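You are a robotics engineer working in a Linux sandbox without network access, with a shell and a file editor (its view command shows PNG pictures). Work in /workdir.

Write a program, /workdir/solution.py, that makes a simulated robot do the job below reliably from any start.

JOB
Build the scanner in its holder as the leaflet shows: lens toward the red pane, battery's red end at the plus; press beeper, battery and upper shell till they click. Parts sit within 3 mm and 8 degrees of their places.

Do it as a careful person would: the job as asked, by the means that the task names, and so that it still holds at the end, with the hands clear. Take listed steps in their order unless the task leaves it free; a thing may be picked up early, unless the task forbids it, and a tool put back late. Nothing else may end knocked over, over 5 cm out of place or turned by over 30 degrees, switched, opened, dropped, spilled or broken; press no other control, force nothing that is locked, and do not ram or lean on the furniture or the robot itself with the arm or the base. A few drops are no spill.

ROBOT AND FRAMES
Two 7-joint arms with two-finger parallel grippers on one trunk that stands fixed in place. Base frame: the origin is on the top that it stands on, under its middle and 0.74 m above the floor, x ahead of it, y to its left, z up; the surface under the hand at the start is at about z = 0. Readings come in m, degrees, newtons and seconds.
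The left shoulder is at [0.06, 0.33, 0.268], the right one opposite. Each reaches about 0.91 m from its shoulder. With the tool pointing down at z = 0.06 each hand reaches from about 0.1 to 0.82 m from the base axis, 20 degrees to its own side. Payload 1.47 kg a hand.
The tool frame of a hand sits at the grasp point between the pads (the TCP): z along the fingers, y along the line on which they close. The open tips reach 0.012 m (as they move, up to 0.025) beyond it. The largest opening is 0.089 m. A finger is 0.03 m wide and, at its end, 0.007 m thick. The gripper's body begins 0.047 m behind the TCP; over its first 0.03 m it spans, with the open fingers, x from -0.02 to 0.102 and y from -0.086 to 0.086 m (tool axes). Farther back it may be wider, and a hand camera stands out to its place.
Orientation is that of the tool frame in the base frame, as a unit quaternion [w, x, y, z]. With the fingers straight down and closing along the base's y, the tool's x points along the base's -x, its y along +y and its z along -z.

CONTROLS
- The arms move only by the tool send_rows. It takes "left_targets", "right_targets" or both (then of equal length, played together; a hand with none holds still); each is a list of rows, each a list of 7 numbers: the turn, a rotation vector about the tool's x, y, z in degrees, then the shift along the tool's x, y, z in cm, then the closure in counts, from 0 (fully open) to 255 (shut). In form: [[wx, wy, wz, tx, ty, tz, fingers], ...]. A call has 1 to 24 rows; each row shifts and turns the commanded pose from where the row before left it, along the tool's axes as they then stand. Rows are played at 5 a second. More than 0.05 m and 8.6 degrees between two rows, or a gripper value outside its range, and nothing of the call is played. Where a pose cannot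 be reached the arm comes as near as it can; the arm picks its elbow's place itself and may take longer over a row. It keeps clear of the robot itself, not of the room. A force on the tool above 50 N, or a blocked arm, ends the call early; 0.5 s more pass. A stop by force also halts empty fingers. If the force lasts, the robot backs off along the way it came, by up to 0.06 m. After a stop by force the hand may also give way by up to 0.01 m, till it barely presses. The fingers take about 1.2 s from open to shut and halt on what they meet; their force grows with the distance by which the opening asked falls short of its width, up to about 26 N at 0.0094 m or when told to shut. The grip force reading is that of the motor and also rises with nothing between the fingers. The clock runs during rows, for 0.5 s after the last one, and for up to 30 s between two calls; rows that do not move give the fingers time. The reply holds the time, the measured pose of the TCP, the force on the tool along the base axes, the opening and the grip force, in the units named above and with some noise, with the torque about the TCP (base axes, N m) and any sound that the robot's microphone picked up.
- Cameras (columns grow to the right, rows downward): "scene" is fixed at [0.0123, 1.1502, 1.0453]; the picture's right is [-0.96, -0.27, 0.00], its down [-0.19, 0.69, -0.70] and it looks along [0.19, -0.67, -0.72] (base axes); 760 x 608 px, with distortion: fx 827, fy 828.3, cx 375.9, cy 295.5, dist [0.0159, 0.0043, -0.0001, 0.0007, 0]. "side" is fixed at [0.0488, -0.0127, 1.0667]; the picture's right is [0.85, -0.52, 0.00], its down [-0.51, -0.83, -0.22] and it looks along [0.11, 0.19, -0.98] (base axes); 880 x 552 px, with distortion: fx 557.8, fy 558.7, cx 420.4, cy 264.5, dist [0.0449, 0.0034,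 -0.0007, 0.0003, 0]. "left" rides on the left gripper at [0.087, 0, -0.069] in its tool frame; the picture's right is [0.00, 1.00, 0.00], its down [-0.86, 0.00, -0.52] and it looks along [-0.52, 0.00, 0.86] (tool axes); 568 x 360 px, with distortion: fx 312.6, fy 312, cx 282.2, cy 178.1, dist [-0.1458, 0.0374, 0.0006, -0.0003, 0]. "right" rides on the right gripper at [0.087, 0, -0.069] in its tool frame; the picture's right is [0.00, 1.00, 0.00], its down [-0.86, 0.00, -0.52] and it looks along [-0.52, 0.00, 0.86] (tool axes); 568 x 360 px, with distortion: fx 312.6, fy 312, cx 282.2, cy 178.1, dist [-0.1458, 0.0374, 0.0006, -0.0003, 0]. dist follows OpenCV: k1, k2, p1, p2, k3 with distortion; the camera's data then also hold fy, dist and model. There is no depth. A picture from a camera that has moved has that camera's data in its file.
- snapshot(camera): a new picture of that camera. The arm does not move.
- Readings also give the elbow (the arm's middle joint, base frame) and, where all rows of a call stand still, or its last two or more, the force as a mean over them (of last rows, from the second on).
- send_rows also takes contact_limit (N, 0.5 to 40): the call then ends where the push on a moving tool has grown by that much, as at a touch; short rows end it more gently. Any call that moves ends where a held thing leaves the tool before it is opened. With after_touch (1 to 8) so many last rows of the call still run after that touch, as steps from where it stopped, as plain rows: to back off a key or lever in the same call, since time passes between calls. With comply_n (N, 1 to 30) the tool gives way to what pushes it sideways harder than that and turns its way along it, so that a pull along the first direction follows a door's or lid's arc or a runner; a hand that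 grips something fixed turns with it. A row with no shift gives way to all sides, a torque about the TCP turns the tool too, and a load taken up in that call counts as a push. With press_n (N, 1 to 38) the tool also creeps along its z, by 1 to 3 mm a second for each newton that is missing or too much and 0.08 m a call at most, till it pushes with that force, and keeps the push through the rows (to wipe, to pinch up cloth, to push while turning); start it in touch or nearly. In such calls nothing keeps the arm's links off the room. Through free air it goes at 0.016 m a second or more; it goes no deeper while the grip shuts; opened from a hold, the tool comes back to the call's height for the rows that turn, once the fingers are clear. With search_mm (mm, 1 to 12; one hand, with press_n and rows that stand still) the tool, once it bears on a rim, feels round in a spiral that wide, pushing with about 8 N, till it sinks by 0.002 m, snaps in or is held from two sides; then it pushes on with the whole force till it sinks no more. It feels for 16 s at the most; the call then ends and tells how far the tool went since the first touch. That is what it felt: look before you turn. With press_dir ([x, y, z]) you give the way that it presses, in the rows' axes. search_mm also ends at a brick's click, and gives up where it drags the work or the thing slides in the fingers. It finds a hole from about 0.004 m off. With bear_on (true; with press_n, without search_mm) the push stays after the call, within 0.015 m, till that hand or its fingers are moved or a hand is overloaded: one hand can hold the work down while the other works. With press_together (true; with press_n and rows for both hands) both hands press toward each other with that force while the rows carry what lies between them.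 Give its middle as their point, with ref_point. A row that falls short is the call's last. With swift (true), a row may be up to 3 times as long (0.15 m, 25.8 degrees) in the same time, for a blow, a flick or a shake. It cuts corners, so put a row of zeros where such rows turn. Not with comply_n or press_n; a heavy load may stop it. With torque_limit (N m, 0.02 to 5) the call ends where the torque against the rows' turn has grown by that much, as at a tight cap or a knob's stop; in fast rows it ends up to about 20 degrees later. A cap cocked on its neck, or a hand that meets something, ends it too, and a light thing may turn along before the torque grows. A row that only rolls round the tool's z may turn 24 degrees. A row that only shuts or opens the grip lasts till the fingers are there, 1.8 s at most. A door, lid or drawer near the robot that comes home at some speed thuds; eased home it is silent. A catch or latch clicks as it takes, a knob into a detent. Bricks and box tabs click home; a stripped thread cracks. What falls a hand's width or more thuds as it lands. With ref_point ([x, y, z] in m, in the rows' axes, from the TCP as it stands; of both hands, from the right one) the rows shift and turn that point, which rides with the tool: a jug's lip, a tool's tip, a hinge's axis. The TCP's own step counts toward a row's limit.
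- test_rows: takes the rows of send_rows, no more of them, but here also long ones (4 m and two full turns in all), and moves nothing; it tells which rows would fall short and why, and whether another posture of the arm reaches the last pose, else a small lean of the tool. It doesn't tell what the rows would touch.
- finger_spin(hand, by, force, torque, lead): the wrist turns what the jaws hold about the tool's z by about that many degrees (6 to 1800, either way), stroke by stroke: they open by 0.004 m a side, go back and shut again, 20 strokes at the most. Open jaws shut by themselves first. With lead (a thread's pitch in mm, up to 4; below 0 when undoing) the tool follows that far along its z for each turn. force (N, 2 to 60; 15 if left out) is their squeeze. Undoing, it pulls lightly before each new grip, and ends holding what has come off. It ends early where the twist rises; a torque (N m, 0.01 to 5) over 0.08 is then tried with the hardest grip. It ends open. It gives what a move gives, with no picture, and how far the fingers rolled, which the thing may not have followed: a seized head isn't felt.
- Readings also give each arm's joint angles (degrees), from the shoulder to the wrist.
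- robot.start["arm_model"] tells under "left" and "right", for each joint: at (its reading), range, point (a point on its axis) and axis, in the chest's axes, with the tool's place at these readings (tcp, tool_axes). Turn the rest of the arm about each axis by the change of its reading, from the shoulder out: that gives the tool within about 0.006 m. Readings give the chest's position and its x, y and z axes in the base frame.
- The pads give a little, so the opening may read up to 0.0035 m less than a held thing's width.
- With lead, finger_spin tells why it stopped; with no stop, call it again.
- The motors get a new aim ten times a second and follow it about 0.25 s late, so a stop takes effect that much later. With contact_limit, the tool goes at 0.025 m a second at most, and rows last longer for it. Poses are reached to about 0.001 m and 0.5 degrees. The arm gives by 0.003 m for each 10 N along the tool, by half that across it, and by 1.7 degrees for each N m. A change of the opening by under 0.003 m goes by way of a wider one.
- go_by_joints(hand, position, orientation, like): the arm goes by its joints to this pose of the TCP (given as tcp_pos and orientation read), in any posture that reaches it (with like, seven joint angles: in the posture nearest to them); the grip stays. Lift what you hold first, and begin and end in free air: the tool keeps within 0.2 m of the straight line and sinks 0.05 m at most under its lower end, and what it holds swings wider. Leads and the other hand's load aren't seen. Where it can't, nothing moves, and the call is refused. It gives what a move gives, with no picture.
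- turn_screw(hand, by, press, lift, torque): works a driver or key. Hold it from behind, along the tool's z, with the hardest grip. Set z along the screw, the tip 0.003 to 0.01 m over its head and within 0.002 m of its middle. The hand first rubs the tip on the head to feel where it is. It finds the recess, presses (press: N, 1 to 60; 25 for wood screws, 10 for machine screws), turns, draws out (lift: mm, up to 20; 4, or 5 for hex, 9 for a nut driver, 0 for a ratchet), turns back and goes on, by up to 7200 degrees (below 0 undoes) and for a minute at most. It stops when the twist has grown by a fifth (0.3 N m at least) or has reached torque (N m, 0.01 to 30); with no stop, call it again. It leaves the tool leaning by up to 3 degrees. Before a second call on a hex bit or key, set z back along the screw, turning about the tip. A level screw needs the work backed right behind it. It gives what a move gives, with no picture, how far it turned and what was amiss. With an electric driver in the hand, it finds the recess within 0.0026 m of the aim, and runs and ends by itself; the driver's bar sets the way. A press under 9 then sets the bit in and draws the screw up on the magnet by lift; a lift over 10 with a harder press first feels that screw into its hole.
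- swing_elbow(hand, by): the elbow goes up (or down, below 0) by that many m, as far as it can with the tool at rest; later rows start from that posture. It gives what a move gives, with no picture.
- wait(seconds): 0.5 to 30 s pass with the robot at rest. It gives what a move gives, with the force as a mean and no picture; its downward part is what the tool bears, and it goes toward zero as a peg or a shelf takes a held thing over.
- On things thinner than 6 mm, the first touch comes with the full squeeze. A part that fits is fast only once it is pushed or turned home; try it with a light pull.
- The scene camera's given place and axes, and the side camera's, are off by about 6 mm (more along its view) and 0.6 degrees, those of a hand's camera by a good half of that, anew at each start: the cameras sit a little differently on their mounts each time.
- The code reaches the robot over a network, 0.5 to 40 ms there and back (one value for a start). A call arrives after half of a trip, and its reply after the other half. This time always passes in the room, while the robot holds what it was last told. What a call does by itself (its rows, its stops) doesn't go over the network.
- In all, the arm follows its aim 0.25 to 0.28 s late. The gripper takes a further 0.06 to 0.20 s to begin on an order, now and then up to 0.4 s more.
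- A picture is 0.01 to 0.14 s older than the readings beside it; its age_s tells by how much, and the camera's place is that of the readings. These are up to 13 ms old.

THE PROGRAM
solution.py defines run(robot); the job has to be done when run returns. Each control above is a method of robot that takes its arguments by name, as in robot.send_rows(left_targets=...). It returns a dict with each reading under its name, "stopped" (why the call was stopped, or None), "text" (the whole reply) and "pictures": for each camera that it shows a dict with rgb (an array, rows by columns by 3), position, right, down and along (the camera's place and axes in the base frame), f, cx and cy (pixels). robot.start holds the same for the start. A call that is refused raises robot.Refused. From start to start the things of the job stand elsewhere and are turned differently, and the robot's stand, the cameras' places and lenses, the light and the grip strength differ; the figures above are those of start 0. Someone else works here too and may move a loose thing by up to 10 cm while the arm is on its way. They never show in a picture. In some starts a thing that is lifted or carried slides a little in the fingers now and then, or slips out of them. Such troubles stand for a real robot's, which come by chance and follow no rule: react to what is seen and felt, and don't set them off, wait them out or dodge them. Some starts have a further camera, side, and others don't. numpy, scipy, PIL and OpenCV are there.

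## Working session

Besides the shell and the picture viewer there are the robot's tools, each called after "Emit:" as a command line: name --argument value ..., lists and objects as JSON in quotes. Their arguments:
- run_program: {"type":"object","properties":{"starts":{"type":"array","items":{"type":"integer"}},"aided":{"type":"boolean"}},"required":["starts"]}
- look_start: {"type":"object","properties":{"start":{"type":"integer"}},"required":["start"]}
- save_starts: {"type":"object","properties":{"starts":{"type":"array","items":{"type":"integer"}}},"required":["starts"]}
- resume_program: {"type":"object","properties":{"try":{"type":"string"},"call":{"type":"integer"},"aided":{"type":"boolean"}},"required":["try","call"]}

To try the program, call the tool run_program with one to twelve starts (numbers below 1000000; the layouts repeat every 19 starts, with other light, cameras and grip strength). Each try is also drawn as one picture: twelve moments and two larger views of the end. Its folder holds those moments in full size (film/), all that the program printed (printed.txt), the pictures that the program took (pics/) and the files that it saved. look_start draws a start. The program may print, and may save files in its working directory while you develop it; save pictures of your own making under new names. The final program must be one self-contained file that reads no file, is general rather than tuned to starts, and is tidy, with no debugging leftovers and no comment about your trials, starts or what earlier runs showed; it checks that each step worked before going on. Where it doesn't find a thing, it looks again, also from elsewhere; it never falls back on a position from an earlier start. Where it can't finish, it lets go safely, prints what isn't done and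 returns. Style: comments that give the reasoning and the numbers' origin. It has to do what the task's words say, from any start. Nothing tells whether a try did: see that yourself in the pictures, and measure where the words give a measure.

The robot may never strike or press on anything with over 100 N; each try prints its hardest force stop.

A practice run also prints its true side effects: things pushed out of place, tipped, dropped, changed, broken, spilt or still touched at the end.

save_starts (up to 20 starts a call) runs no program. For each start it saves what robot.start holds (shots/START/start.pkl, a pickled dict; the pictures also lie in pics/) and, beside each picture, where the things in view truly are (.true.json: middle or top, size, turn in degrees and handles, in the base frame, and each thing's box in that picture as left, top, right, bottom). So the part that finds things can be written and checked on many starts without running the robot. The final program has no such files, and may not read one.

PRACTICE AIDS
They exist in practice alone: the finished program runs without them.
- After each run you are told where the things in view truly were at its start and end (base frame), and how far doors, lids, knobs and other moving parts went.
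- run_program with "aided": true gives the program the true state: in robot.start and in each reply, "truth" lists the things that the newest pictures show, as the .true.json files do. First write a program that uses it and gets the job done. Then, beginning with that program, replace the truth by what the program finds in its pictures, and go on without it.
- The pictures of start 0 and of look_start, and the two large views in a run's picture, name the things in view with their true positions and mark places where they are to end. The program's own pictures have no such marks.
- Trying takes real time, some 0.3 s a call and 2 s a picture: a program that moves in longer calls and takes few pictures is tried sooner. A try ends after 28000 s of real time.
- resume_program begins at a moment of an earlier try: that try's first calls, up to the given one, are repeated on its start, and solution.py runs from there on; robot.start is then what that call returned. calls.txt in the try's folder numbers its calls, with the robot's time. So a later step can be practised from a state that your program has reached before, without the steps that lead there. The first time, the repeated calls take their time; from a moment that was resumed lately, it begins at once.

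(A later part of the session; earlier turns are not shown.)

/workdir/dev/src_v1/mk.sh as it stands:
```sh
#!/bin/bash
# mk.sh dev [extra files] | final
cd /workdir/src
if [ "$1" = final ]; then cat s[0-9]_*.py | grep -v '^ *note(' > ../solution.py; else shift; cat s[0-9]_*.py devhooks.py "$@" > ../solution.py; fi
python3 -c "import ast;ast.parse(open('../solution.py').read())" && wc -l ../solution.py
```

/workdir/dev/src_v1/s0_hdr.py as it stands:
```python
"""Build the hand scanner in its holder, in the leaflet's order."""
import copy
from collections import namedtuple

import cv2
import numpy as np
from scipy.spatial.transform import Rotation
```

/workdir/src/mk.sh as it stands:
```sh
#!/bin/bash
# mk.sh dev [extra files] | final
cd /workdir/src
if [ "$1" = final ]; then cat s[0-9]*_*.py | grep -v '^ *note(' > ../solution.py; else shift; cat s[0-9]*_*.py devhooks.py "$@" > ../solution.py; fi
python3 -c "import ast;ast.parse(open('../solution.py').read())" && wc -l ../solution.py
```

```bash
cd /workdir; ls; wc -l src/*; cat mk.sh; cat src/s0_hdr.py src/s1_geo.py src/s2_things.py
```

```text
dev
gam.py
lg.py
mont.py
pics
runs
shots
solution.py
src
start0
tr.py
    69 src/devhooks.py
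    47 src/e1.py
     3 src/ed.py
    24 src/lib.py
     5 src/mk.sh
    92 src/old_s2.txt
    10 src/s0_hdr.py
   207 src/s1_geo.py
   177 src/s2_things.py
   289 src/s3_vis.py
   135 src/s4_table.py
   107 src/s4b_fallen.py
    75 src/s5_kin.py
   383 src/s6_arm.py
   169 src/s7_plan.py
   390 src/s8_job.py
    19 src/t1.py
    17 src/t10.py
    14 src/t11.py
    15 src/t12.py
    16 src/t13.py
    11 src/t14.py
    11 src/t15.py
    32 src/t16.py
    23 src/t17.py
    31 src/t2.py
    19 src/t3.py
    12 src/t4.py
    12 src/t5.py
     4 src/t6.py
    29 src/t7.py
    18 src/t8.py
    17 src/t9.py
    24 src/x1.py
    17 src/x2.py
  2523 total
"""Build the hand scanner in its holder, in the leaflet's order."""
import copy
import itertools
from collections import namedtuple

import cv2
import numpy as np
from scipy import ndimage
from scipy.spatial.transform import Rotation

MM = 1e-3
UP = np.array([0.0, 0.0, 1.0])


class Failed(Exception):
    """A step did not work out; the text says how."""


# -------------------------------------------------------------------------------------------------
# Geometry. Lengths are in m and angles in degrees, unless a comment or a name says otherwise.

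def unit(v):
    v = np.asarray(v, float)
    return v / np.maximum(np.linalg.norm(v, axis=-1, keepdims=True), 1e-12)


def spin(axis, angle):
    """Rotation matrices about an axis; both arguments may be stacks."""
    vec = np.asarray(axis, float) * np.radians(angle)[..., None]
    return Rotation.from_rotvec(vec.reshape(-1, 3)).as_matrix().reshape(vec.shape[:-1] + (3, 3))


def apply(R, v):
    return np.einsum("...ij,...j->...i", R, v)


def dot(a, b):
    return (a * b).sum(-1)


def wrap(angle):
    return (angle + 180) % 360 - 180


def angle_about(axis, a, b):
    """The turn about an axis that takes a to b."""
    return np.degrees(np.arctan2(dot(axis, np.cross(a, b)), dot(a, b) - dot(a, axis) * dot(b, axis)))


def bearing(v):
    return float(np.degrees(np.arctan2(v[1], v[0])))


def grid(xs, ys):
    return np.stack(np.meshgrid(xs, ys), -1)


class Pose:
    """A rigid placement: rotation R and translation t."""

    def __init__(self, R=np.eye(3), t=(0, 0, 0)):
        self.R, self.t = np.array(R, float), np.array(t, float)

    @staticmethod
    def flat(x, y, z=0.0, yaw=0.0):
        return Pose(spin(UP, yaw), (x, y, z))

    def __mul__(self, other):
        return Pose(self.R @ other.R, self.R @ other.t + self.t)

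    def __call__(self, points):
        return np.asarray(points, float) @ self.R.T + self.t

    def inv(self):
        return Pose(self.R.T, -self.R.T @ self.t)

    def shifted(self, by):
        return Pose(self.R, self.t + by)

    def raised(self, by):
        return self.shifted(UP * by)

    @property
    def yaw(self):
        return bearing((self.R[0, 0] + self.R[1, 1], self.R[1, 0] - self.R[0, 1]))

    @property
    def tilt(self):
        return float(np.degrees(np.arccos(np.clip(self.R[2, 2], -1, 1))))

    def gap(self, other):
        """Distance and angle to another pose."""
        return (float(np.linalg.norm(self.t - other.t)),
                float(np.degrees(Rotation.from_matrix(self.R.T @ other.R).magnitude())))


def at(x, y, z=0.0, yaw=0.0):
    """A placement given in mm and degrees."""
    return Pose.flat(x * MM, y * MM, z * MM, yaw)


def about_x(angle):
    return Pose(spin([1, 0, 0], angle))


def about_y(angle):
    return Pose(spin([0, 1, 0], angle))


def rect(x0, x1, y0, y1):
    return np.array([(x0, y0), (x1, y0), (x1, y1), (x0, y1)], float)


def circle(x, y, radius, sides=24):
    a = np.arange(sides) * 2 * np.pi / sides
    return np.c_[x + radius * np.cos(a), y + radius * np.sin(a)]


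def inside(points, polygon):
    """Which of the 2D points lie inside the polygon."""
    a, b = polygon, np.roll(polygon, -1, 0)
    x, y = points[:, None, 0], points[:, None, 1]
    slope = (b[:, 0] - a[:, 0]) / np.where(a[:, 1] == b[:, 1], 1, b[:, 1] - a[:, 1])
    return (((a[:, 1] > y) != (b[:, 1] > y)) & (x < a[:, 0] + (y - a[:, 1]) * slope)).sum(1) % 2 == 1


class Prism:
    """An outline (mm) drawn out from z0 to z1; with z0 == z1 it is a flat mark.

    edges says which of its edges show in pictures: t(op), b(ottom), u(pright).
    Without a colour it may look like anything.
    """

    def __init__(self, outline, z0, z1, colour=None, edges="tbu", place=Pose()):
        v = np.array(outline, float) * MM
        if np.sum(v[:, 0] * np.roll(v[:, 1], -1) - v[:, 1] * np.roll(v[:, 0], -1)) < 0:
            v = v[::-1]
        self.v, self.e, self.z0, self.z1 = v, np.roll(v, -1, 0) - v, z0 * MM, z1 * MM
        self.colour, self.edges, self.place = colour, edges, place
        self.corners = place(np.vstack([np.c_[v, np.full(len(v), z)] for z in (self.z0, self.z1)]))

    def edge_list(self):
        """(from, to, one face's normal, the other's, whether it shows only as a silhouette)."""
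        n = unit(np.c_[self.e[:, 1], -self.e[:, 0], np.zeros(len(self.v))])
        flat = self.z0 == self.z1
        for i, (a, e) in enumerate(zip(self.v, self.e)):
            if "t" in self.edges:
                yield np.r_[a, self.z1], np.r_[a + e, self.z1], UP, UP if flat else n[i], False
            if "b" in self.edges and not flat:
                yield np.r_[a, self.z0], np.r_[a + e, self.z0], -UP, n[i], False
            if "u" in self.edges and not flat:
                yield np.r_[a, self.z0], np.r_[a, self.z1], n[i - 1], n[i], n[i - 1] @ n[i] > 0.6

    def hit(self, eye, rays):
        """At which multiple of its length each ray from the eye meets the prism; inf if it misses."""
        p, d = self.place.inv()(eye), rays @ self.place.R
        d[d == 0] = 1e-15
        box = (np.array([[*self.v.min(0), self.z0], [*self.v.max(0), self.z1]])[:, None] - p) / d
        near = np.flatnonzero(box.min(0).max(1) <= box.max(0).min(1) + 1e-9)
        d, w = d[near], self.v - p[:2]
        det = d[:, None, 0] * self.e[:, 1] - d[:, None, 1] * self.e[:, 0] + 1e-18
        t = (w[:, 0] * self.e[:, 1] - w[:, 1] * self.e[:, 0]) / det
        s = (w[:, 0] * d[:, None, 1] - w[:, 1] * d[:, None, 0]) / det
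        z = p[2] + t * d[:, None, 2]
        side = np.where((t > 0) & (s >= 0) & (s <= 1) & (z >= self.z0) & (z <= self.z1), t, np.inf).min(1)
        cap = (np.clip(p[2], self.z0, self.z1) - p[2]) / d[:, 2]
        depth = np.full(len(rays), np.inf)
        depth[near] = np.where((cap > 0) & inside(p[:2] + cap[:, None] * d[:, :2], self.v), cap, side)
        return depth


class Shape:
    """A thing made of prisms, with points sampled along its edges every so many mm."""

    def __init__(self, prisms, spacing=1.2):
        self.prisms = prisms
        self.solids = [p for p in prisms if p.z1 > p.z0]
        self.corners = np.vstack([p.corners for p in prisms])
        self.colours = sorted({p.colour for p in prisms if p.colour})
        rows = []
        for prism in prisms:
            R = prism.place.R
            for a, b, n1, n2, smooth in prism.edge_list():
                count = max(1, round(np.linalg.norm(b - a) / (spacing * MM)))
                for s in (np.arange(count) + 0.5) / count:
                    rows.append(np.r_[prism.place(a + s * (b - a)), R @ unit(b - a), R @ n1, R @ n2, smooth])
        rows = np.array(rows).reshape(-1, 13)
        self.points, self.along, self.n1, self.n2 = (rows[:, i:i + 3] for i in (0, 3, 6, 9))
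        self.smooth = rows[:, 12] > 0

    def placed(self, pose):
        return [Prism(p.v / MM, p.z0 / MM, p.z1 / MM, p.colour, p.edges, pose * p.place) for p in self.prisms]

    def hides(self, points, eye):
        hidden = np.zeros(len(points), bool)
        for solid in self.solids:
            hidden[~hidden] = solid.hit(eye, points[~hidden] - eye) < 1
        return hidden

    def paint(self, eye, rays):
        """For each ray: whether it meets the shape, and the colour of what it meets first."""
        depth = np.array([prism.hit(eye, rays) for prism in self.prisms])
        met = np.isfinite(depth.min(0))
        return met, np.where(met, np.array([str(p.colour) for p in self.prisms])[depth.argmin(0)], "")

    def visible(self, pose, view, others=()):
        """Indices of the edge points that the view shows, with others (shape, pose) in the way."""
        eye = pose.inv()(view.pose.t)
        f1, f2 = dot(eye - self.points, self.n1) > 0, dot(eye - self.points, self.n2) > 0
        keep = np.flatnonzero(np.where(self.smooth, f1 != f2, f1 | f2))
        keep = keep[view.shows(pose(self.points[keep]))]
        lifted = self.points[keep] + 0.05 * MM * (self.n1[keep] + self.n2[keep])
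        hidden = self.hides(lifted, eye)
        for shape, place in others:
            back = place.inv()
            hidden |= shape.hides(back(pose(lifted)), back(view.pose.t))
        return keep[~hidden]


# -------------------------------------------------------------------------------------------------
# The things. Sizes are in mm, measured in the hand cameras' pictures. Each thing's frame lies under
# the middle of its bounding box; the holder shares the frame of the shell that it takes.

class Part(Shape):
    """A part of the scanner.

    seat: its place in the lower shell's frame. grip: where the middle between the fingertips goes,
    with the fingers closing along its y. width: what they meet there (mm). period: the turn that
    leaves the part looking the same. axis: 1 or 2 if it is round about its y or z. in_rack: where
    the rack keeps it. press: where to press it (mm) if it has to click. guided: the height over its
    seat (mm) under which a push leads it in rather than tilting it in the fingers. low: the height
    at which to let go.
    """

    def __init__(self, name, prisms, seat, grip, width, period=360, axis=None, in_rack=None, press=(),
                 guided=11, low=1.5):
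        super().__init__(prisms)
        self.name, self.seat, self.grip, self.width = name, seat, grip, width * MM
        self.period, self.axis, self.in_rack, self.press = period, axis, in_rack, np.array(press) * MM
        self.guided, self.low = guided * MM, low * MM
        self.middle, self.size = (self.corners.min(0) + self.corners.max(0)) / 2, np.ptp(self.corners, axis=0)

    def turned(self, pose, R):
        """The pose after a turn about the part's middle, given in its own axes."""
        return pose * Pose(R, self.middle - R @ self.middle)

    def twins(self, pose):
        """All poses in which the part looks as it does in this one."""
        return [pose * at(0, 0, 0, turn) for turn in range(0, 360, self.period)]

    def is_near(self, pose, other, distance, angle):
        """Whether two poses differ by less than that, as far as one could tell."""
        if self.axis is None:
            turn = min(twin.gap(other)[1] for twin in self.twins(pose))
        else:
            turn = np.degrees(np.arccos(min(pose.R[:, self.axis] @ other.R[:, self.axis], 1)))
        return turn < angle and np.linalg.norm(pose(self.middle) - other(self.middle)) < distance

    def unrolled(self, pose):
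        """The same pose, with a round part rolled so that one of its cross axes is level."""
        if self.axis is None or abs(pose.R[2, self.axis]) > 0.999:
            return pose
        axis, top = np.roll(np.eye(3), -self.axis, 0)[:2]
        return self.turned(pose, spin(axis, angle_about(axis, top, pose.R[2])))


def block(x0, x1, y0, y1, z0, z1, colour, edges="tbu", place=Pose()):
    return Prism(rect(x0, x1, y0, y1), z0, z1, colour, edges, place)


def mark(outline, z, colour, place=Pose(), edges="t"):
    return Prism(outline, z, z, colour, edges, place)


def pocket(x0, x1, y0, y1, z0, z1, place=Pose()):
    """The four thin walls of a pocket in the shell; only their crests show."""
    walls = [(x0, x0 + 1, y0, y1), (x1 - 1, x1, y0, y1), (x0, x1, y0, y0 + 1), (x0, x1, y1 - 1, y1)]
    return [block(*wall, z0, z1, "shell", "t", place) for wall in walls]


OUTLINE = [(-38.3, 87.5), (-42.5, 85.1), (-52.2, 48.4), (-49.1, 43.2), (-7.7, 32.8), (2.0, 26.2), (2.0, -68.4),
           (-2.8, -75.8), (-2.8, -83.3), (1.2, -87.4), (39.2, -87.4), (43.2, -83.1), (43.2, -75.6), (38.0, -68.1),
           (38.0, 16.8), (47.2, 31.0), (51.8, 47.8), (50.8, 58.3), (42.3, 66.9)]
BEVELLED = [(-37.6, 85.6), (-41.1, 83.9), (-50.4, 48.6), (-48.0, 44.6), (-7.1, 34.3), (3.6, 27.0), (3.6, -68.8),
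            (-1.2, -76.2), (-1.2, -82.6), (1.9, -85.9), (38.4, -85.9), (41.6, -82.5), (41.6, -76.0),
            (36.4, -68.5), (36.4, 17.3), (45.7, 31.6), (50.2, 48.0), (49.3, 57.6), (41.5, 65.4)]
LOWER_WALLS = [
    [(-50.3, 54.7), (-52, 48.3), (-48.9, 43.2), (-7.5, 32.7), (2.1, 26.3), (2.1, 21.2), (4.3, 21.2), (4.3, 27.5),
     (-6.7, 34.9), (-47.1, 45.1), (-49.4, 48.9), (-48, 54.1)],
    [(2.2, 4), (2.1, -68.3), (-2.8, -75.9), (-2.8, -83.3), (1.3, -87.5), (10.5, -87.5), (10.5, -85), (2, -85),
     (-0.5, -82.4), (-0.5, -76.6), (4.4, -69), (4.5, 4)],
    [(29.7, -87.4), (39.2, -87.4), (43.1, -83.2), (43.1, -75.8), (37.9, -68.2), (37.9, 16.7), (47.3, 31.3),
     (51.8, 47.6), (50.8, 58.2), (42.6, 66.5), (24, 71.2), (23.4, 69), (41.3, 64.5), (48.6, 57.2), (49.5, 47.4),
     (45.3, 32.4), (35.6, 17.2), (35.6, -69), (40.6, -76.4), (40.6, -82.1), (38.1, -84.9), (29.7, -84.9)],
    [(15.4, 74.2), (-37.6, 87.6), (-42.2, 84.9), (-43.8, 78.8), (-41.5, 78.2), (-40.2, 83.4), (-37.4, 85),
     (14.8, 71.8)]]
HEAD = at(0, 0, 0, -15)  # the scanner's head is bent against its handle
PLATE_TOP, RACK_TOP = 12.0, 8.0  # of the holder and the rack
FLOOR, RIM = 4.8, 16.6  # of the lower shell

LOWER = Part(
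    "lower shell",
    [Prism(OUTLINE, 2.3, FLOOR, "shell", "b"), Prism(BEVELLED, 0, 2.3, "shell", ""),
     mark(rect(12, 28, -16.5, -5.5), FLOOR + 0.1, "plus")]
    + pocket(-52.1, -25.4, 38.4, 66.1, FLOOR, 12.8, HEAD) + pocket(12.7, 27.4, 2.7, 22.4, FLOOR, 11.7)
    + [Prism(wall, FLOOR, RIM, "shell", "t") for wall in LOWER_WALLS]
    # The battery's two contacts, then the five tongues that guide the upper shell.
    + [block(15, 25, y - 0.6, y + 0.6, FLOOR, 20.5, None, "t") for y in (-3.2, -71.5)]
    + [block(-40.5, -31.5, y - 1, y + 1, FLOOR, 22, "shell", "", HEAD) for y in (34, 70)]
    + [block(31.5, 33.5, 44.5, 54, FLOOR, 22, "shell", "", HEAD)]
    + [block(x - 1, x + 1, -66, -57, FLOOR, 22, "shell", "") for x in (6.5, 33.5)],
    seat=Pose(), grip=at(20, -25, 5, 90), width=36, guided=8)

# The seated parts stand 9 to 11 mm over the shell's rim, so the fingertips take their top 8 mm.
# Grips are set off sideways where the 30 mm wide fingers would land on a neighbour, and the three
# plates are held by their ends because no finger fits in beside their faces.
# The engine's lens sits in its black front, which looks along -x and so toward the pane.
ENGINE = Part(
    "scan engine",
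    [block(-10.3, 10.3, -10.75, 10.75, 0, 22, "metal"), mark(rect(-10.3, -3.3, -9.5, 9.5), 22.1, "black"),
     mark(rect(2.5, 22, -9.5, 9.5), 10.4, "black", about_y(-90), ""),
     mark(circle(14.3, 0, 5.3, 16), 10.8, "glass", about_y(-90))],
    seat=HEAD * at(-38.78, 52.27, FLOOR), grip=at(0, 0, 14, 90), width=20.6)
PANE = Part(
    "red pane", [block(-14.9, 14.9, -1.9, 1.9, 0, 23, "ruby")],
    seat=HEAD * at(-57.5, 52.27, FLOOR, 90), grip=at(0, 4, 15, 90), width=30, period=180,
    in_rack=at(-24.6, -45, RACK_TOP))
LENS = Part(
    "lamp lens", [block(-6.9, 6.9, -1.9, 1.9, 0, 23, "lime")],
    seat=HEAD * at(0.15, 70.1, FLOOR), grip=at(0, 0, 15, 90), width=14, period=180, in_rack=at(-24.6, 0, RACK_TOP))
BOARD = Part(
    "circuit board",
    [block(-25.6, 25.6, -12.6, 12.6, 0, 1.6, "green", "t")]
    + [mark(circle(x, y, 2.4), 1.7, None) for x, y in ((-20.7, -6.0), (20.45, 3.9))]
    + [mark(rect(*chip), 2.4, None)
       for chip in ((-23.6, -18.5, 1.4, 8.7), (18.9, 23.1, -9.7, -4.4), (1.8, 9, 7.8, 11.1))]
    + [Prism(circle(9, -2, 8), 1.6, 6, None, "t"), mark(circle(9, -2, 6.3), 6.1, "green"),
       block(-15.5, -1.8, -7.7, 7.7, 1.6, 17, "metal", "tu")],
    seat=HEAD * at(3.78, 52.3, 8.8), grip=at(-8.65, -3, 10, 90), width=13.7, guided=5)
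BEEPER = Part(
    "beeper", [Prism(circle(0, 0, 5.45), 0, 16, "black"), mark(circle(0, 0, 1.9, 12), 16.1, "gold")],
    seat=BOARD.seat * at(9, -2, 1.6), grip=at(7, -0.4, 10.5, -3), width=11, period=30, axis=2,
    press=[(7, 0, 16)])
SWITCH = Part(
    "trigger switch",
    [block(-4.5, 4.5, -7, 7, 0, 21, "white")]
    + [mark(rect(12.3, 16.1, -1.9, 1.9), 4.6, "plus", at(0, 0, 0, turn) * about_y(-90)) for turn in (0, 180)],
    seat=at(20, 12.56, FLOOR), grip=at(0, 3, 14, 90), width=9, period=180)
TRIGGER = Part(
    "trigger",
    [Prism([(8.4, -10.8), (8.4, 10.8), (4.5, 10.8), (4.5, 7.3), (-4.4, 7.3), (-5.6, 1.1), (-8.7, -6.1), (-8.3, -7.3),
            (4.5, -7.3), (4.5, -10.8)], 0, 22, "orange")],
    seat=at(0.45, 12.56, FLOOR), grip=at(-2, 0, 14), width=21.6)
# The battery's red end and the shell's plus both lie toward +y.
BATTERY = Part(
    "battery",
    [Prism(circle(0, 0, 9), y0, y1, colour, place=at(0, 0, 9) * about_x(-90))
     for y0, y1, colour in ((-32.5, 20, "blue"), (20, 32.5, "red"))],
    seat=at(20.04, -37.2, 7.6), grip=at(0, 0, 6, 90), width=18, axis=1, in_rack=at(30.7, 0, RACK_TOP),
    press=[(0, 0, 18)], guided=8, low=5.5)  # the fingers land on the shell's rim 4 mm before the battery is down
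CONTACT = Part(
    "contact plate",
    [block(-11.9, 11.9, -1.9, 1.9, 0, 23, "steel")]
    + [block(x, x + 5.2, -2, 2, 4.3, 23.1, "gold", "bu") for x in (-7.6, 2.4)],
    seat=at(20.08, -82.2, FLOOR), grip=at(0, -4, 15, 90), width=24, period=180, in_rack=at(-24.6, 45, RACK_TOP))
UPPER = Part(
    "upper shell",
    [Prism(OUTLINE, 0, 15.5, "shell", "tb"), Prism(BEVELLED, 15.5, 17, "shell", ""),
     mark(rect(-22, 22, -9, 9), 17.1, "label", at(0.4, 54.2, 0, -15))]
    + [mark(rect(9.2, 31.3, -10.9 - 8 * k, -7.9 - 8 * k), 17.1, "shell") for k in range(7)],
    seat=at(0, 0, 16.7), grip=at(20, -13, 5, 90), width=36,
    press=[(18, 15, 17), (-25, 60, 17), (28, 48, 17), (20, -62, 17)], guided=8, low=3)

# In the leaflet's order.
PARTS = [LOWER, ENGINE, PANE, LENS, BOARD, BEEPER, SWITCH, TRIGGER, BATTERY, CONTACT, UPPER]

HOLDER = Shape(
    [block(-71.6, 71.5, -102.8, 106.2, 0, PLATE_TOP, "steel", ""), mark(OUTLINE, PLATE_TOP + 0.01, "yellow")]
    + [Prism(circle(x, y, 5, 8), PLATE_TOP, PLATE_TOP + 11, None, "")
       for x, y in ((-47, 85), (-13.5, 87), (-28, 34.5), (54, 37.5), (-2.5, -61), (44, -61), (6.5, -91), (34.7, -91))])
RACK = Shape(
    [block(-55, 55, -70, 70, 0, RACK_TOP, "wood", "t")]
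    + [block(x, x + 4, -28, 28, RACK_TOP, 13, "wood", "t") for x in (16.9, 40.6)]
    + [block(-24.6 + side * half - 3, -24.6 + side * half + 3, y - 4.5, y + 4.5, RACK_TOP, 16, "wood", "")
       for y, half in ((-45, 14.9), (0, 6.9), (45, 11.9)) for side in (1, -1)])
# The empty rack looks nearly the same from both ends; with its parts it does not.
FULL_RACK = Shape(RACK.prisms + [prism for part in (BATTERY, PANE, LENS) for prism in part.placed(part.in_rack)])

# The leaflet is a leaning sheet on a flat foot; its frame lies under the middle of its lower edge.
# Only its lowest strip counts for colour, since the rest is full of print.
LEAFLET_WIDTH, LEAFLET_HEIGHT, LEAFLET_SLOPE = 420.0, 265.0, 60.0
LEAFLET = Shape([mark(rect(-210, 210, 0, 306), -0.1, None, about_x(LEAFLET_SLOPE)),
                 mark(rect(-210, 210, 0, 70), 0, "paper", about_x(LEAFLET_SLOPE), ""),
                 mark(rect(-210, 210, 0, 193), 0, None, edges="")], spacing=5)cat: mk.sh: No such file or directory
```

```bash
cd /workdir; cat src/s3_vis.py src/s4_table.py
```

```text
# -------------------------------------------------------------------------------------------------
# Seeing

# Each colour's log(R/G), log(B/G) and log brightness less the mat's, then their spreads. Taking
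# them against the mat in the same picture cancels the camera's cast and exposure. Glossy green
# and black have a second entry for when they glare.
COLOURS = {
    "yellow": (0.43, -0.95, 0.25, 0.12, 0.3, 0.5), "orange": (0.78, -0.6, -0.15, 0.17, 0.3, 0.6),
    "white": (0.23, 0.0, 0.3, 0.09, 0.06, 0.5), "label": (0.26, 0.03, 0.45, 0.08, 0.06, 0.3),
    "steel": (0.25, 0.02, 0.35, 0.09, 0.07, 0.45), "paper": (0.26, -0.02, 0.4, 0.06, 0.05, 0.4),
    "wood": (0.37, -0.23, 0.0, 0.08, 0.09, 0.45), "blue": (-0.25, 0.5, -0.05, 0.25, 0.15, 0.5),
    "red": (1.1, 0.0, -0.35, 0.4, 0.2, 0.5), "plus": (0.8, 0.02, -0.15, 0.22, 0.12, 0.5),
    "ruby": (1.0, -0.2, -0.75, 0.25, 0.2, 0.5), "lime": (-0.05, -0.48, -0.3, 0.18, 0.17, 0.6),
    "green": [(-0.2, -0.29, -0.5, 0.22, 0.11, 0.45), (0.1, -0.13, -0.05, 0.08, 0.05, 0.35)],
    "black": [(0.12, 0.02, -1.35, 0.18, 0.13, 0.5), (0.27, 0.06, -0.85, 0.07, 0.05, 0.25)],
    "shell": (0.23, 0.08, -0.7, 0.09, 0.06, 0.45), "glass": (-0.3, 0.46, -1.0, 0.25, 0.15, 0.6),
    "metal": (0.18, 0.03, 0.0, 0.13, 0.07, 0.8), "gold": (0.42, -0.55, 0.0, 0.12, 0.22, 0.7)}
MAT_CHROMA = (-0.30, -0.06)  # the teal mat under a neutral camera


def bell(differences, spreads):
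    return np.exp(-0.5 * ((differences / np.float32(spreads)) ** 2).sum(-1))


class Mount:
    """The correction of a hand camera's given place and axes, in the camera's own frame."""

    def __init__(self):
        self.fix = Pose()


class View:
    """One picture, with its camera's geometry; free marks the pixels that the robot does not cover."""

    def __init__(self, picture, mount):
        self.rgb, self.mount = np.asarray(picture["rgb"]), mount
        axes = np.array([picture["right"], picture["down"], picture["along"]], float).T
        self.given = Pose(Rotation.from_matrix(axes).as_matrix(), picture["position"])
        self.focal = np.array([picture["f"], picture.get("fy", picture["f"])], float)
        self.centre = np.array([picture["cx"], picture["cy"]], float)
        self.dist = np.array(picture.get("dist", np.zeros(5)), float)
        self.free = np.ones(self.rgb.shape[:2], bool)
        self.image = cv2.GaussianBlur(self.rgb.astype(np.float32), (0, 0), 0.6)
        self.hand = self.posture = self.hues = self.plain = None
        self.maps = {}

    @property
    def pose(self):
        return self.given * self.mount.fix

    def from_hand(self):
        """The same picture with the tool frame in place of the base frame."""
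        view = copy.copy(self)
        view.given = self.hand.inv() * self.given
        return view

    def project(self, points):
        q = self.pose.inv()(points)
        depth = np.maximum(q[..., 2], 1e-3)
        x, y = np.clip(q[..., 0] / depth, -2, 2), np.clip(q[..., 1] / depth, -2, 2)
        k1, k2, p1, p2, k3 = self.dist
        r = x * x + y * y
        g = 1 + r * (k1 + r * (k2 + r * k3))
        return self.centre + self.focal * np.stack([x * g + 2 * p1 * x * y + p2 * (r + 2 * x * x),
                                                    y * g + p1 * (r + 2 * y * y) + 2 * p2 * x * y], -1)

    def pixel_size(self, point):
        return np.linalg.norm(point - self.pose.t) / self.focal[0]

    def shows(self, points, border=4):
        u, v = np.moveaxis(np.round(self.project(points)).astype(int), -1, 0)
        h, w = self.free.shape
        ok = (u >= border) & (u < w - border) & (v >= border) & (v < h - border)
        return ok & self.free[np.clip(v, 0, h - 1), np.clip(u, 0, w - 1)]

    def outline(self, corners):
        """The pixels of a convex body, and two more all round."""
        hull = cv2.convexHull(np.round(self.project(corners)).astype(np.int32))
        mask = cv2.fillConvexPoly(np.zeros(self.free.shape, np.uint8), hull, 1)
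        return cv2.polylines(mask, [hull], True, 1, 4) > 0

    def cover(self, corners):
        self.free &= ~self.outline(corners)

    def cover_ball(self, middle, radius):
        toward = np.subtract(middle, self.pose.t)
        distance = np.linalg.norm(toward)
        if toward @ self.pose.R[:, 2] > 0.3 * distance and distance > 1.2 * radius:
            across = unit(np.cross(toward, self.pose.R[:, 0]))
            rim = apply(spin(unit(toward), np.arange(0.0, 360, 20)), across)
            self.cover(middle + rim * radius / np.sqrt(1 - (radius / distance) ** 2))

    def measure_mat(self):
        """Express all pixels against the mat. plain rates how much each is like the mat around it."""
        if self.hues is not None:
            return
        r, g, b = np.moveaxis(np.log(self.image + 6), -1, 0)
        hues = np.dstack([r - g, b - g, np.log(self.image.mean(2) + 6)])
        mat = np.r_[MAT_CHROMA, 4.6]
        for width in (0.15, 0.1, 0.07):
            weight = bell(hues - mat, (width, width, 1)) * self.free + 1e-9
            mat = np.average(hues.reshape(-1, 3), 0, weight.ravel())
        self.hues = (hues - mat).astype(np.float32)
        # Sheen and shade change the mat slowly across the picture.
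        weight = weight.astype(np.float32)[..., None]
        local = cv2.blur(self.hues * weight, (61, 61)) / (cv2.blur(weight, (61, 61))[..., None] + 0.02)
        self.plain = bell(self.hues - local, (0.08, 0.06, 0.45))

    def resemblance(self, colour):
        self.measure_mat()
        return sum(bell(self.hues - c[:3], c[3:]) for c in np.atleast_2d(np.float32(COLOURS[colour])))

    def expect(self, things):
        """Count the known things as plain too, fully so where the picture has their colour."""
        masks = {}
        for shape, pose in things:
            for prism in shape.prisms:
                if (self.pose.inv()(pose(prism.corners))[:, 2] > 0).any():
                    masks[prism.colour] = masks.get(prism.colour, False) | self.outline(pose(prism.corners))
        self.measure_mat()
        for colour, mask in masks.items():
            self.plain = np.maximum(self.plain, mask * (np.maximum(self.resemblance(colour), 0.3) if colour else 1))

    def compare(self, before, spot):
        """Count as plain what looks as it did, give or take a pixel, in an earlier picture from here."""
        points = spot + np.c_[circle(0, 0, 0.06, 8), np.zeros(8)]
        shift = cv2.findHomography(before.project(points), self.project(points))[0]
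        self.measure_mat()
        before.measure_mat()
        old = cv2.warpPerspective(before.hues, shift, self.free.shape[::-1], borderMode=cv2.BORDER_REPLICATE)
        self.plain = np.max([bell(self.hues - np.roll(old, (du, dv), (0, 1)), (0.07, 0.07, 0.12))
                             for du in (-1, 0, 1) for dv in (-1, 0, 1)], 0)

    def likeness(self, colours, points):
        """For each colour, from 0 to 1, how much a grid of points looks like it rather than plain."""
        where, seen = self.project(points).astype(np.float32), self.shows(points, 1)
        for name in set(colours) - set(self.maps):
            like = self.resemblance(name)
            self.maps[name] = np.float32(like / (like + self.plain + 0.03))
        return {name: np.where(seen, cv2.remap(self.maps[name], where, None, cv2.INTER_LINEAR), np.float32(UNSEEN))
                for name in colours}

    def edge_lines(self, points, along):
        """Where edge points fall in the picture, and the unit normals of their edges there."""
        uv = self.project(points)
        tangent = unit(self.project(points + 0.2 * MM * along) - uv)
        return uv, np.c_[-tangent[:, 1], tangent[:, 0]]

    def find_edges(self, uv, normal, reach):
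        """Along each normal, the offset (px) of the best colour step within reach, and its contrast."""
        steps = np.arange(-np.ceil(reach) - 1.5, np.ceil(reach) + 1.6, 0.5)
        profile = 0
        for side in (-1, 0, 1):
            where = (uv + side * normal[:, ::-1] * (1, -1))[:, None] + steps[:, None] * normal[:, None]
            profile = profile + cv2.remap(self.image, where.astype(np.float32), None, cv2.INTER_CUBIC,
                                          borderMode=cv2.BORDER_REPLICATE) / 3
        slope = np.linalg.norm(profile[:, 2:] - profile[:, :-2], axis=2)
        left, mid, right = slope[:, :-2], slope[:, 1:-1], slope[:, 2:]
        offsets = steps[2:-2]
        merit = np.where((mid >= left) & (mid > right), mid * np.exp(-(offsets / reach) ** 2), 0)
        rows, best = np.arange(len(uv)), merit.argmax(1)
        a, b, c = left[rows, best], mid[rows, best], right[rows, best]
        offset = offsets[best] + 0.25 * np.clip((a - c) / np.minimum(a - 2 * b + c, -1e-6), -1, 1)
        # Steps count against the local brightness, since the dark shells have faint edges.
        contrast = b / (profile[rows, best + 2].mean(1) + 25) * (merit[rows, best] > 0)
        return offset, contrast


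UNSEEN = 0.3  # the likeness of a hidden pixel: it speaks neither for a thing nor much against it
FULL_CONTRAST = 0.12
# How far a pose may be off before a fit: mm along, then degrees about the base's axes.
FLAT = (20, 20, 1e-3, 1e-3, 1e-3, 20)
LEVEL = (20, 20, 1.5, 1e-3, 1e-3, 20)


def refine(shape, pose, views, loose=FLAT, reaches=(4, 2.5, 1.5, 1.5), others=(), calibrate=False):
    """Fit a shape's edges to the views; returns the pose and the share of its edges that fit.

    Each round looks so many pixels far for edges. With calibrate the camera's mount is fitted too.
    """
    start, mount = pose, views[0].mount
    prior = np.r_[np.array(loose[:3]) * MM, np.radians(loose[3:])]
    prior = np.r_[prior, np.r_[5 * MM, 5 * MM, 8 * MM, np.radians([0.6] * 3)] if calibrate else [1e-9] * 6]
    share = 0.0
    for reach in reaches:
        found = []
        for view in views:
            keep = shape.visible(pose, view, others)
            if len(keep):
                uv, normal = view.edge_lines(pose(shape.points[keep]), shape.along[keep] @ pose.R.T)
                offset, contrast = view.find_edges(uv, normal, reach)
                found.append((view, shape.points[keep], uv + offset[:, None] * normal, normal,
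                              np.clip(contrast / FULL_CONTRAST, 0, 1)))
        if not found:
            return pose, 0.0
        for _ in range(3):
            J, miss, weight = [], [], []
            for view, local, target, normal, strength in found:
                P, cam = pose(local), view.pose
                uv = view.project(P)
                g = np.stack([dot(view.project(P + 1e-5 * e) - uv, normal) / 1e-5 for e in np.eye(3)], 1)
                J.append(np.c_[g, np.cross(P - pose.t, g), -g @ cam.R, -np.cross(P - cam.t, g) @ cam.R])
                miss.append(dot(target - uv, normal))
                weight.append(strength ** 2)
            J, miss, weight = np.vstack(J), np.concatenate(miss), np.concatenate(weight)
            share = float(np.mean(np.sqrt(weight) * np.exp(-(miss / 1.2) ** 2)))
            weight = weight / (1 + (miss / (0.35 * reach)) ** 2)
            off = np.r_[pose.t - start.t, Rotation.from_matrix(pose.R @ start.R.T).as_rotvec(),
                        mount.fix.t, Rotation.from_matrix(mount.fix.R).as_rotvec()]
            off[6:] *= calibrate
            A = J * prior
            step = prior * np.linalg.solve(A.T @ (A * weight[:, None]) + np.eye(12),
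                                           A.T @ (weight * miss) - off / prior)
            pose = Pose(Rotation.from_rotvec(step[3:6]).as_matrix() @ pose.R, pose.t + step[:3])
            if calibrate:
                mount.fix = mount.fix * Pose(Rotation.from_rotvec(step[9:]).as_matrix(), step[6:9])
    return pose, share


class Finder:
    """Finds one shape, lying one way up, by its colours and then by its edges."""

    def __init__(self, shape, rest=Pose(), turns=(0, 360)):
        self.shape, self.turns = shape, turns
        coloured = rest(np.vstack([p.corners for p in shape.prisms if p.colour]))
        low, high = coloured.min(0), coloured.max(0)
        self.rest = rest.shifted(-np.r_[(low + high)[:2] / 2, low[2]])
        self.size, self.height = np.linalg.norm((high - low)[:2]), high[2] - low[2]
        self.breadth = np.sqrt(np.sort(high - low)[1:].prod())
        self.pitch = max(self.size / 40, 0.8 * MM)

    def spots(self, view, region):
        """Places where a patch of the shape's size has its colours and the surroundings have not, and how clearly."""
        pitch = max(self.breadth / 8, 2 * MM)
        xy = grid(np.arange(*region[:2], pitch), np.arange(*region[2:], pitch))
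        points = np.dstack([xy, np.full(xy.shape[:2], self.height / 2)])
        like = np.max(list(view.likeness(self.shape.colours, points).values()), 0)
        inner, outer = (cv2.GaussianBlur(like, (0, 0), k * self.breadth / pitch) for k in (0.3, 0.8))
        peak = np.where(inner > UNSEEN + 0.02, inner - outer, 0)
        found = (peak >= cv2.dilate(peak, np.ones((7, 7)))) & (peak > 0.08)
        return points[found], peak[found]

    def match(self, view, spot, level, yaws, slack, pitch):
        """The best (score, spot, yaw) within slack of a spot. The score is the likeness of the shape's
        patches to their colours, less that of a halo round the shape."""
        half, play = int((0.55 * self.size + 0.6 * self.height) / pitch) + 4, int(slack / pitch) + 1
        steps = np.arange(-half - play, half + play + 1) * pitch
        points = np.dstack([spot + grid(steps, steps), np.full((len(steps),) * 2, level + self.height / 2)])
        maps = view.likeness(self.shape.colours, points)
        anything = np.max(list(maps.values()), 0)
        rays, best = points[play:-play, play:-play].reshape(-1, 3) - view.pose.t, (-np.inf, spot, 0.0)
        for yaw in yaws:
            pose = Pose.flat(*spot, level, yaw) * self.rest
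            met, colour = self.shape.paint(pose.inv()(view.pose.t), rays @ pose.R)
            met, colour = met.reshape(2 * half + 1, -1), colour.reshape(2 * half + 1, -1)
            halo = np.float32((cv2.dilate(np.uint8(met), np.ones((7, 7))) > 0) & ~met)
            score = -cv2.matchTemplate(anything, halo, cv2.TM_CCORR) / (halo.sum() + 1e-6)
            patches = {name: np.float32(colour == name) for name in maps}
            # Weighing by the root of the area lets small marks tell one end of a thing from the other.
            total = sum(np.sqrt(patch.sum()) for patch in patches.values())
            for name, patch in patches.items():
                score += cv2.matchTemplate(maps[name], patch, cv2.TM_CCORR) / (np.sqrt(patch.sum()) * total + 1e-6)
            _, top, _, cell = cv2.minMaxLoc(score)
            if top > best[0]:
                best = top, spot + (np.array(cell) - play) * pitch, yaw
        return best

    @staticmethod
    def rate(shape, pose, view):
        """The colour score of a shape in just this pose."""
        finder = Finder(shape, Pose(pose.R))
        *spot, level = pose.t - finder.rest.t
        return finder.match(view, np.array(spot), level, [0.0], 0, finder.pitch)[0]

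    def examine(self, view, spot, level, others):
        """(colour score, edge share, pose) of the shape near a spot, standing on that level."""
        yaws = np.arange(*self.turns, 15.0)
        score, spot, yaw = self.match(view, spot, level, yaws, 0.35 * self.size + 0.004, 1.6 * self.pitch)
        for step in (6.0, 2.0) if score > 0.05 else ():
            yaws = yaw + np.array([-step, 0, step])
            score, spot, yaw = self.match(view, spot, level, yaws, 3 * self.pitch, self.pitch)
        pose = Pose.flat(*spot, level, yaw) * self.rest
        if score < 0.1:
            return score, 0.0, pose
        reach = np.clip(1.5 * self.pitch / view.pixel_size(pose.t), 2.5, 10)
        pose, share = refine(self.shape, pose, [view], FLAT, (reach, max(reach / 2, 2), 1.5), others)
        return score, share, pose


TABLE = (-0.05, 0.66, -0.56, 0.74)  # x and y range in which things are looked for
WALL = 0.72  # x of the wall behind the table
# A sighting's merit is its colour score plus its share of fitting edges. The right thing gets 1.1
# to 1.8, a wrong one mostly less than 1.
SURE, LIKELY = 1.5, 0.9
# The ways a part can lie, by stages: upright, on its four sides, upside down.
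RESTS = [[Pose()], [about_x(90), about_x(-90), about_y(90), about_y(-90)], [about_x(180)]]
QUARTER_TURNS = Rotation.create_group("O").as_matrix()  # the 24 turns of a cube


def standing(shape, pose, level=0.0):
    """The pose moved up or down till the shape stands on that level."""
    return pose.raised(level - pose(shape.corners)[:, 2].min())


class Relief:
    """The heights of things over the table in cells of 1 mm, widened by a margin (mm)."""

    CORNER = np.array([-0.3, -0.9])

    def __init__(self, things, margin):
        heights = np.zeros((1900, 1200), np.float32)
        solids = [pose(solid.corners) for shape, pose in things for solid in shape.solids]
        for corners in sorted(solids, key=lambda c: c[:, 2].max()):
            cells, half = self.cells(corners), len(corners) // 2
            upright = abs(cells[half:] - cells[:half]).max() <= 1
            cv2.fillPoly(heights, [cells[half:] if upright else cv2.convexHull(cells)], corners[:, 2].max())
        self.heights = cv2.dilate(heights, cv2.getStructuringElement(cv2.MORPH_ELLIPSE, (2 * margin + 1,) * 2))

    def cells(self, points):
        return np.clip(np.round((points[..., :2] - self.CORNER) / MM), 0, (1199, 1899)).astype(np.int32)

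    def room(self, points):
        """How far each point is, sideways, from the nearest thing."""
        cells = self.cells(points)
        return cv2.distanceTransform(np.uint8(self.heights == 0), cv2.DIST_L2, 5)[cells[..., 1], cells[..., 0]] * MM

    def gap(self, points):
        """How far each point is above what lies under it."""
        cells = self.cells(points)
        return points[..., 2] - self.heights[cells[..., 1], cells[..., 0]]


class Table:
    """Where things are, as far as the pictures have shown."""

    def __init__(self):
        self.places = {}

    def others(self, but=None, near=None):
        return [(shape, pose) for shape, pose in self.places.items() if shape is not but
                and (near is None or np.linalg.norm(pose(shape.corners) - near, axis=1).min() < 0.1)]

    def floor(self, spot):
        """The height of what a loose thing at this spot stands on."""
        for shape, top in ((HOLDER, PLATE_TOP), (RACK, RACK_TOP)):
            if shape in self.places and inside(self.places[shape].inv()([(*spot[:2], 0)]), shape.prisms[0].v)[0]:
                return top * MM
        return 0.0

    def distance(self, points):
        """How far points are from the leaflet and from the wall behind the table."""
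        if LEAFLET not in self.places:
            # Until it is found, it may stand anywhere in the far half of the table.
            gap = np.maximum(0.38 - points[..., 0], points[..., 2] - LEAFLET_HEIGHT * MM)
        else:
            x, y, z = np.moveaxis(self.places[LEAFLET].inv()(points), -1, 0)
            slope = np.radians(LEAFLET_SLOPE)
            across = np.maximum(z * np.cos(slope) - y * np.sin(slope), z - LEAFLET_HEIGHT * MM)
            beside = abs(x) - LEAFLET_WIDTH * MM / 2
            gap = np.where((across > 0) & (beside > 0), np.hypot(across, beside), np.maximum(across, beside))
        return np.minimum(gap, WALL - points[..., 0])

    def explains(self, view, points, but):
        """Which of the points show a known thing in this view, give or take 4 mm."""
        rays = (points[:, None] + np.c_[circle(0, 0, 4 * MM, 4), np.zeros(4)]).reshape(-1, 3) - view.pose.t
        met = np.zeros(len(rays), bool)
        for shape, pose in self.others(but) if len(rays) else ():
            met |= shape.paint(pose.inv()(view.pose.t), rays @ pose.R)[0]
        return met.reshape(-1, 4).any(1)

    def sight(self, finder, views):
        """The best (merit, pose) of a thing that stands on the mat, apart from where known things are."""
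        shape, spots = finder.shape, []
        for view in views:
            points, peaks = finder.spots(view, TABLE)
            new = ~self.explains(view, points, shape)
            spots += [(peak, view, point[:2]) for point, peak in zip(points[new], peaks[new])]
        best = 0.0, None
        for _, view, spot in sorted(spots, key=lambda found: -found[0])[:25]:
            score, share, pose = finder.examine(view, spot, 0.0, ())
            middle = pose(shape.corners.mean(0))[None]
            on_table = inside(pose.t[None], rect(*TABLE))[0]
            if score + share > best[0] and on_table and not self.explains(view, middle, shape)[0]:
                best = max(best, (score + self.agreement(shape, pose, views), pose), key=lambda found: found[0])
            if best[0] > SURE:
                break
        return best

    def sight_leaflet(self, views):
        """Like sight. No one picture need show both its ends, so it is slid along till all agree."""
        merit, pose = self.sight(Finder(LEAFLET, turns=(-135, -44)), views)  # it faces the robot
        if pose is not None:
            pose = max((pose * at(x, 0) for x in range(-120, 121, 10)), key=lambda p: self.agreement(LEAFLET, p, views))
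            pose = refine(LEAFLET, pose, views, FLAT, (12, 8, 5))[0]
        return merit, pose

    def agreement(self, shape, pose, views):
        """The share of a thing's edges that fit, over all views that should show it. A look-alike at
        another depth fails in the other views, and so does a thing of which little shows at all."""
        others, count, fitting = self.others(shape, pose.t), 0, 0.0
        for view in views:
            shown = len(shape.visible(pose, view, others))
            seen, share = refine(shape, pose, [view], FLAT, (6, 4, 2, 1.5), others)
            count, fitting = count + shown, fitting + shown * share * (seen.gap(pose)[0] < 0.02)
        return fitting / max(count, 0.25 * len(shape.points))

    def track(self, shape, expected, view):
        """(edge share, pose) of a thing seen from close by, at or near its expected pose.

        Edges alone keep hold of things that mirror or are partly out of view; the colours catch a
        thing that is shifted or faces another way.
        """
        finder, others = Finder(shape, Pose(expected.R)), self.others(shape, expected.t)
        pose, share = refine(shape, expected, [view], FLAT, (6, 4, 2.5, 1.5), others)
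        *spot, level = pose.t - spin(UP, (pose * finder.rest.inv()).yaw) @ finder.rest.t
        score = Finder.rate(shape, pose, view)
        score2, share2, pose2 = finder.examine(view, np.array(spot), level, others)
        note(f"      track {score:.2f}/{share:.2f} {sp(pose)} | {score2:.2f}/{share2:.2f} {sp(pose2)}")
        # Colours cannot place a thing to a few mm, so they only count between poses that differ by more.
        differs = np.greater(pose.gap(pose2), (8 * MM, 30)).any()
        better = share2 + differs * (score2 - score) > share + 0.03 and share2 > share - 0.1
        return (share2, pose2) if better else (share, pose)
```

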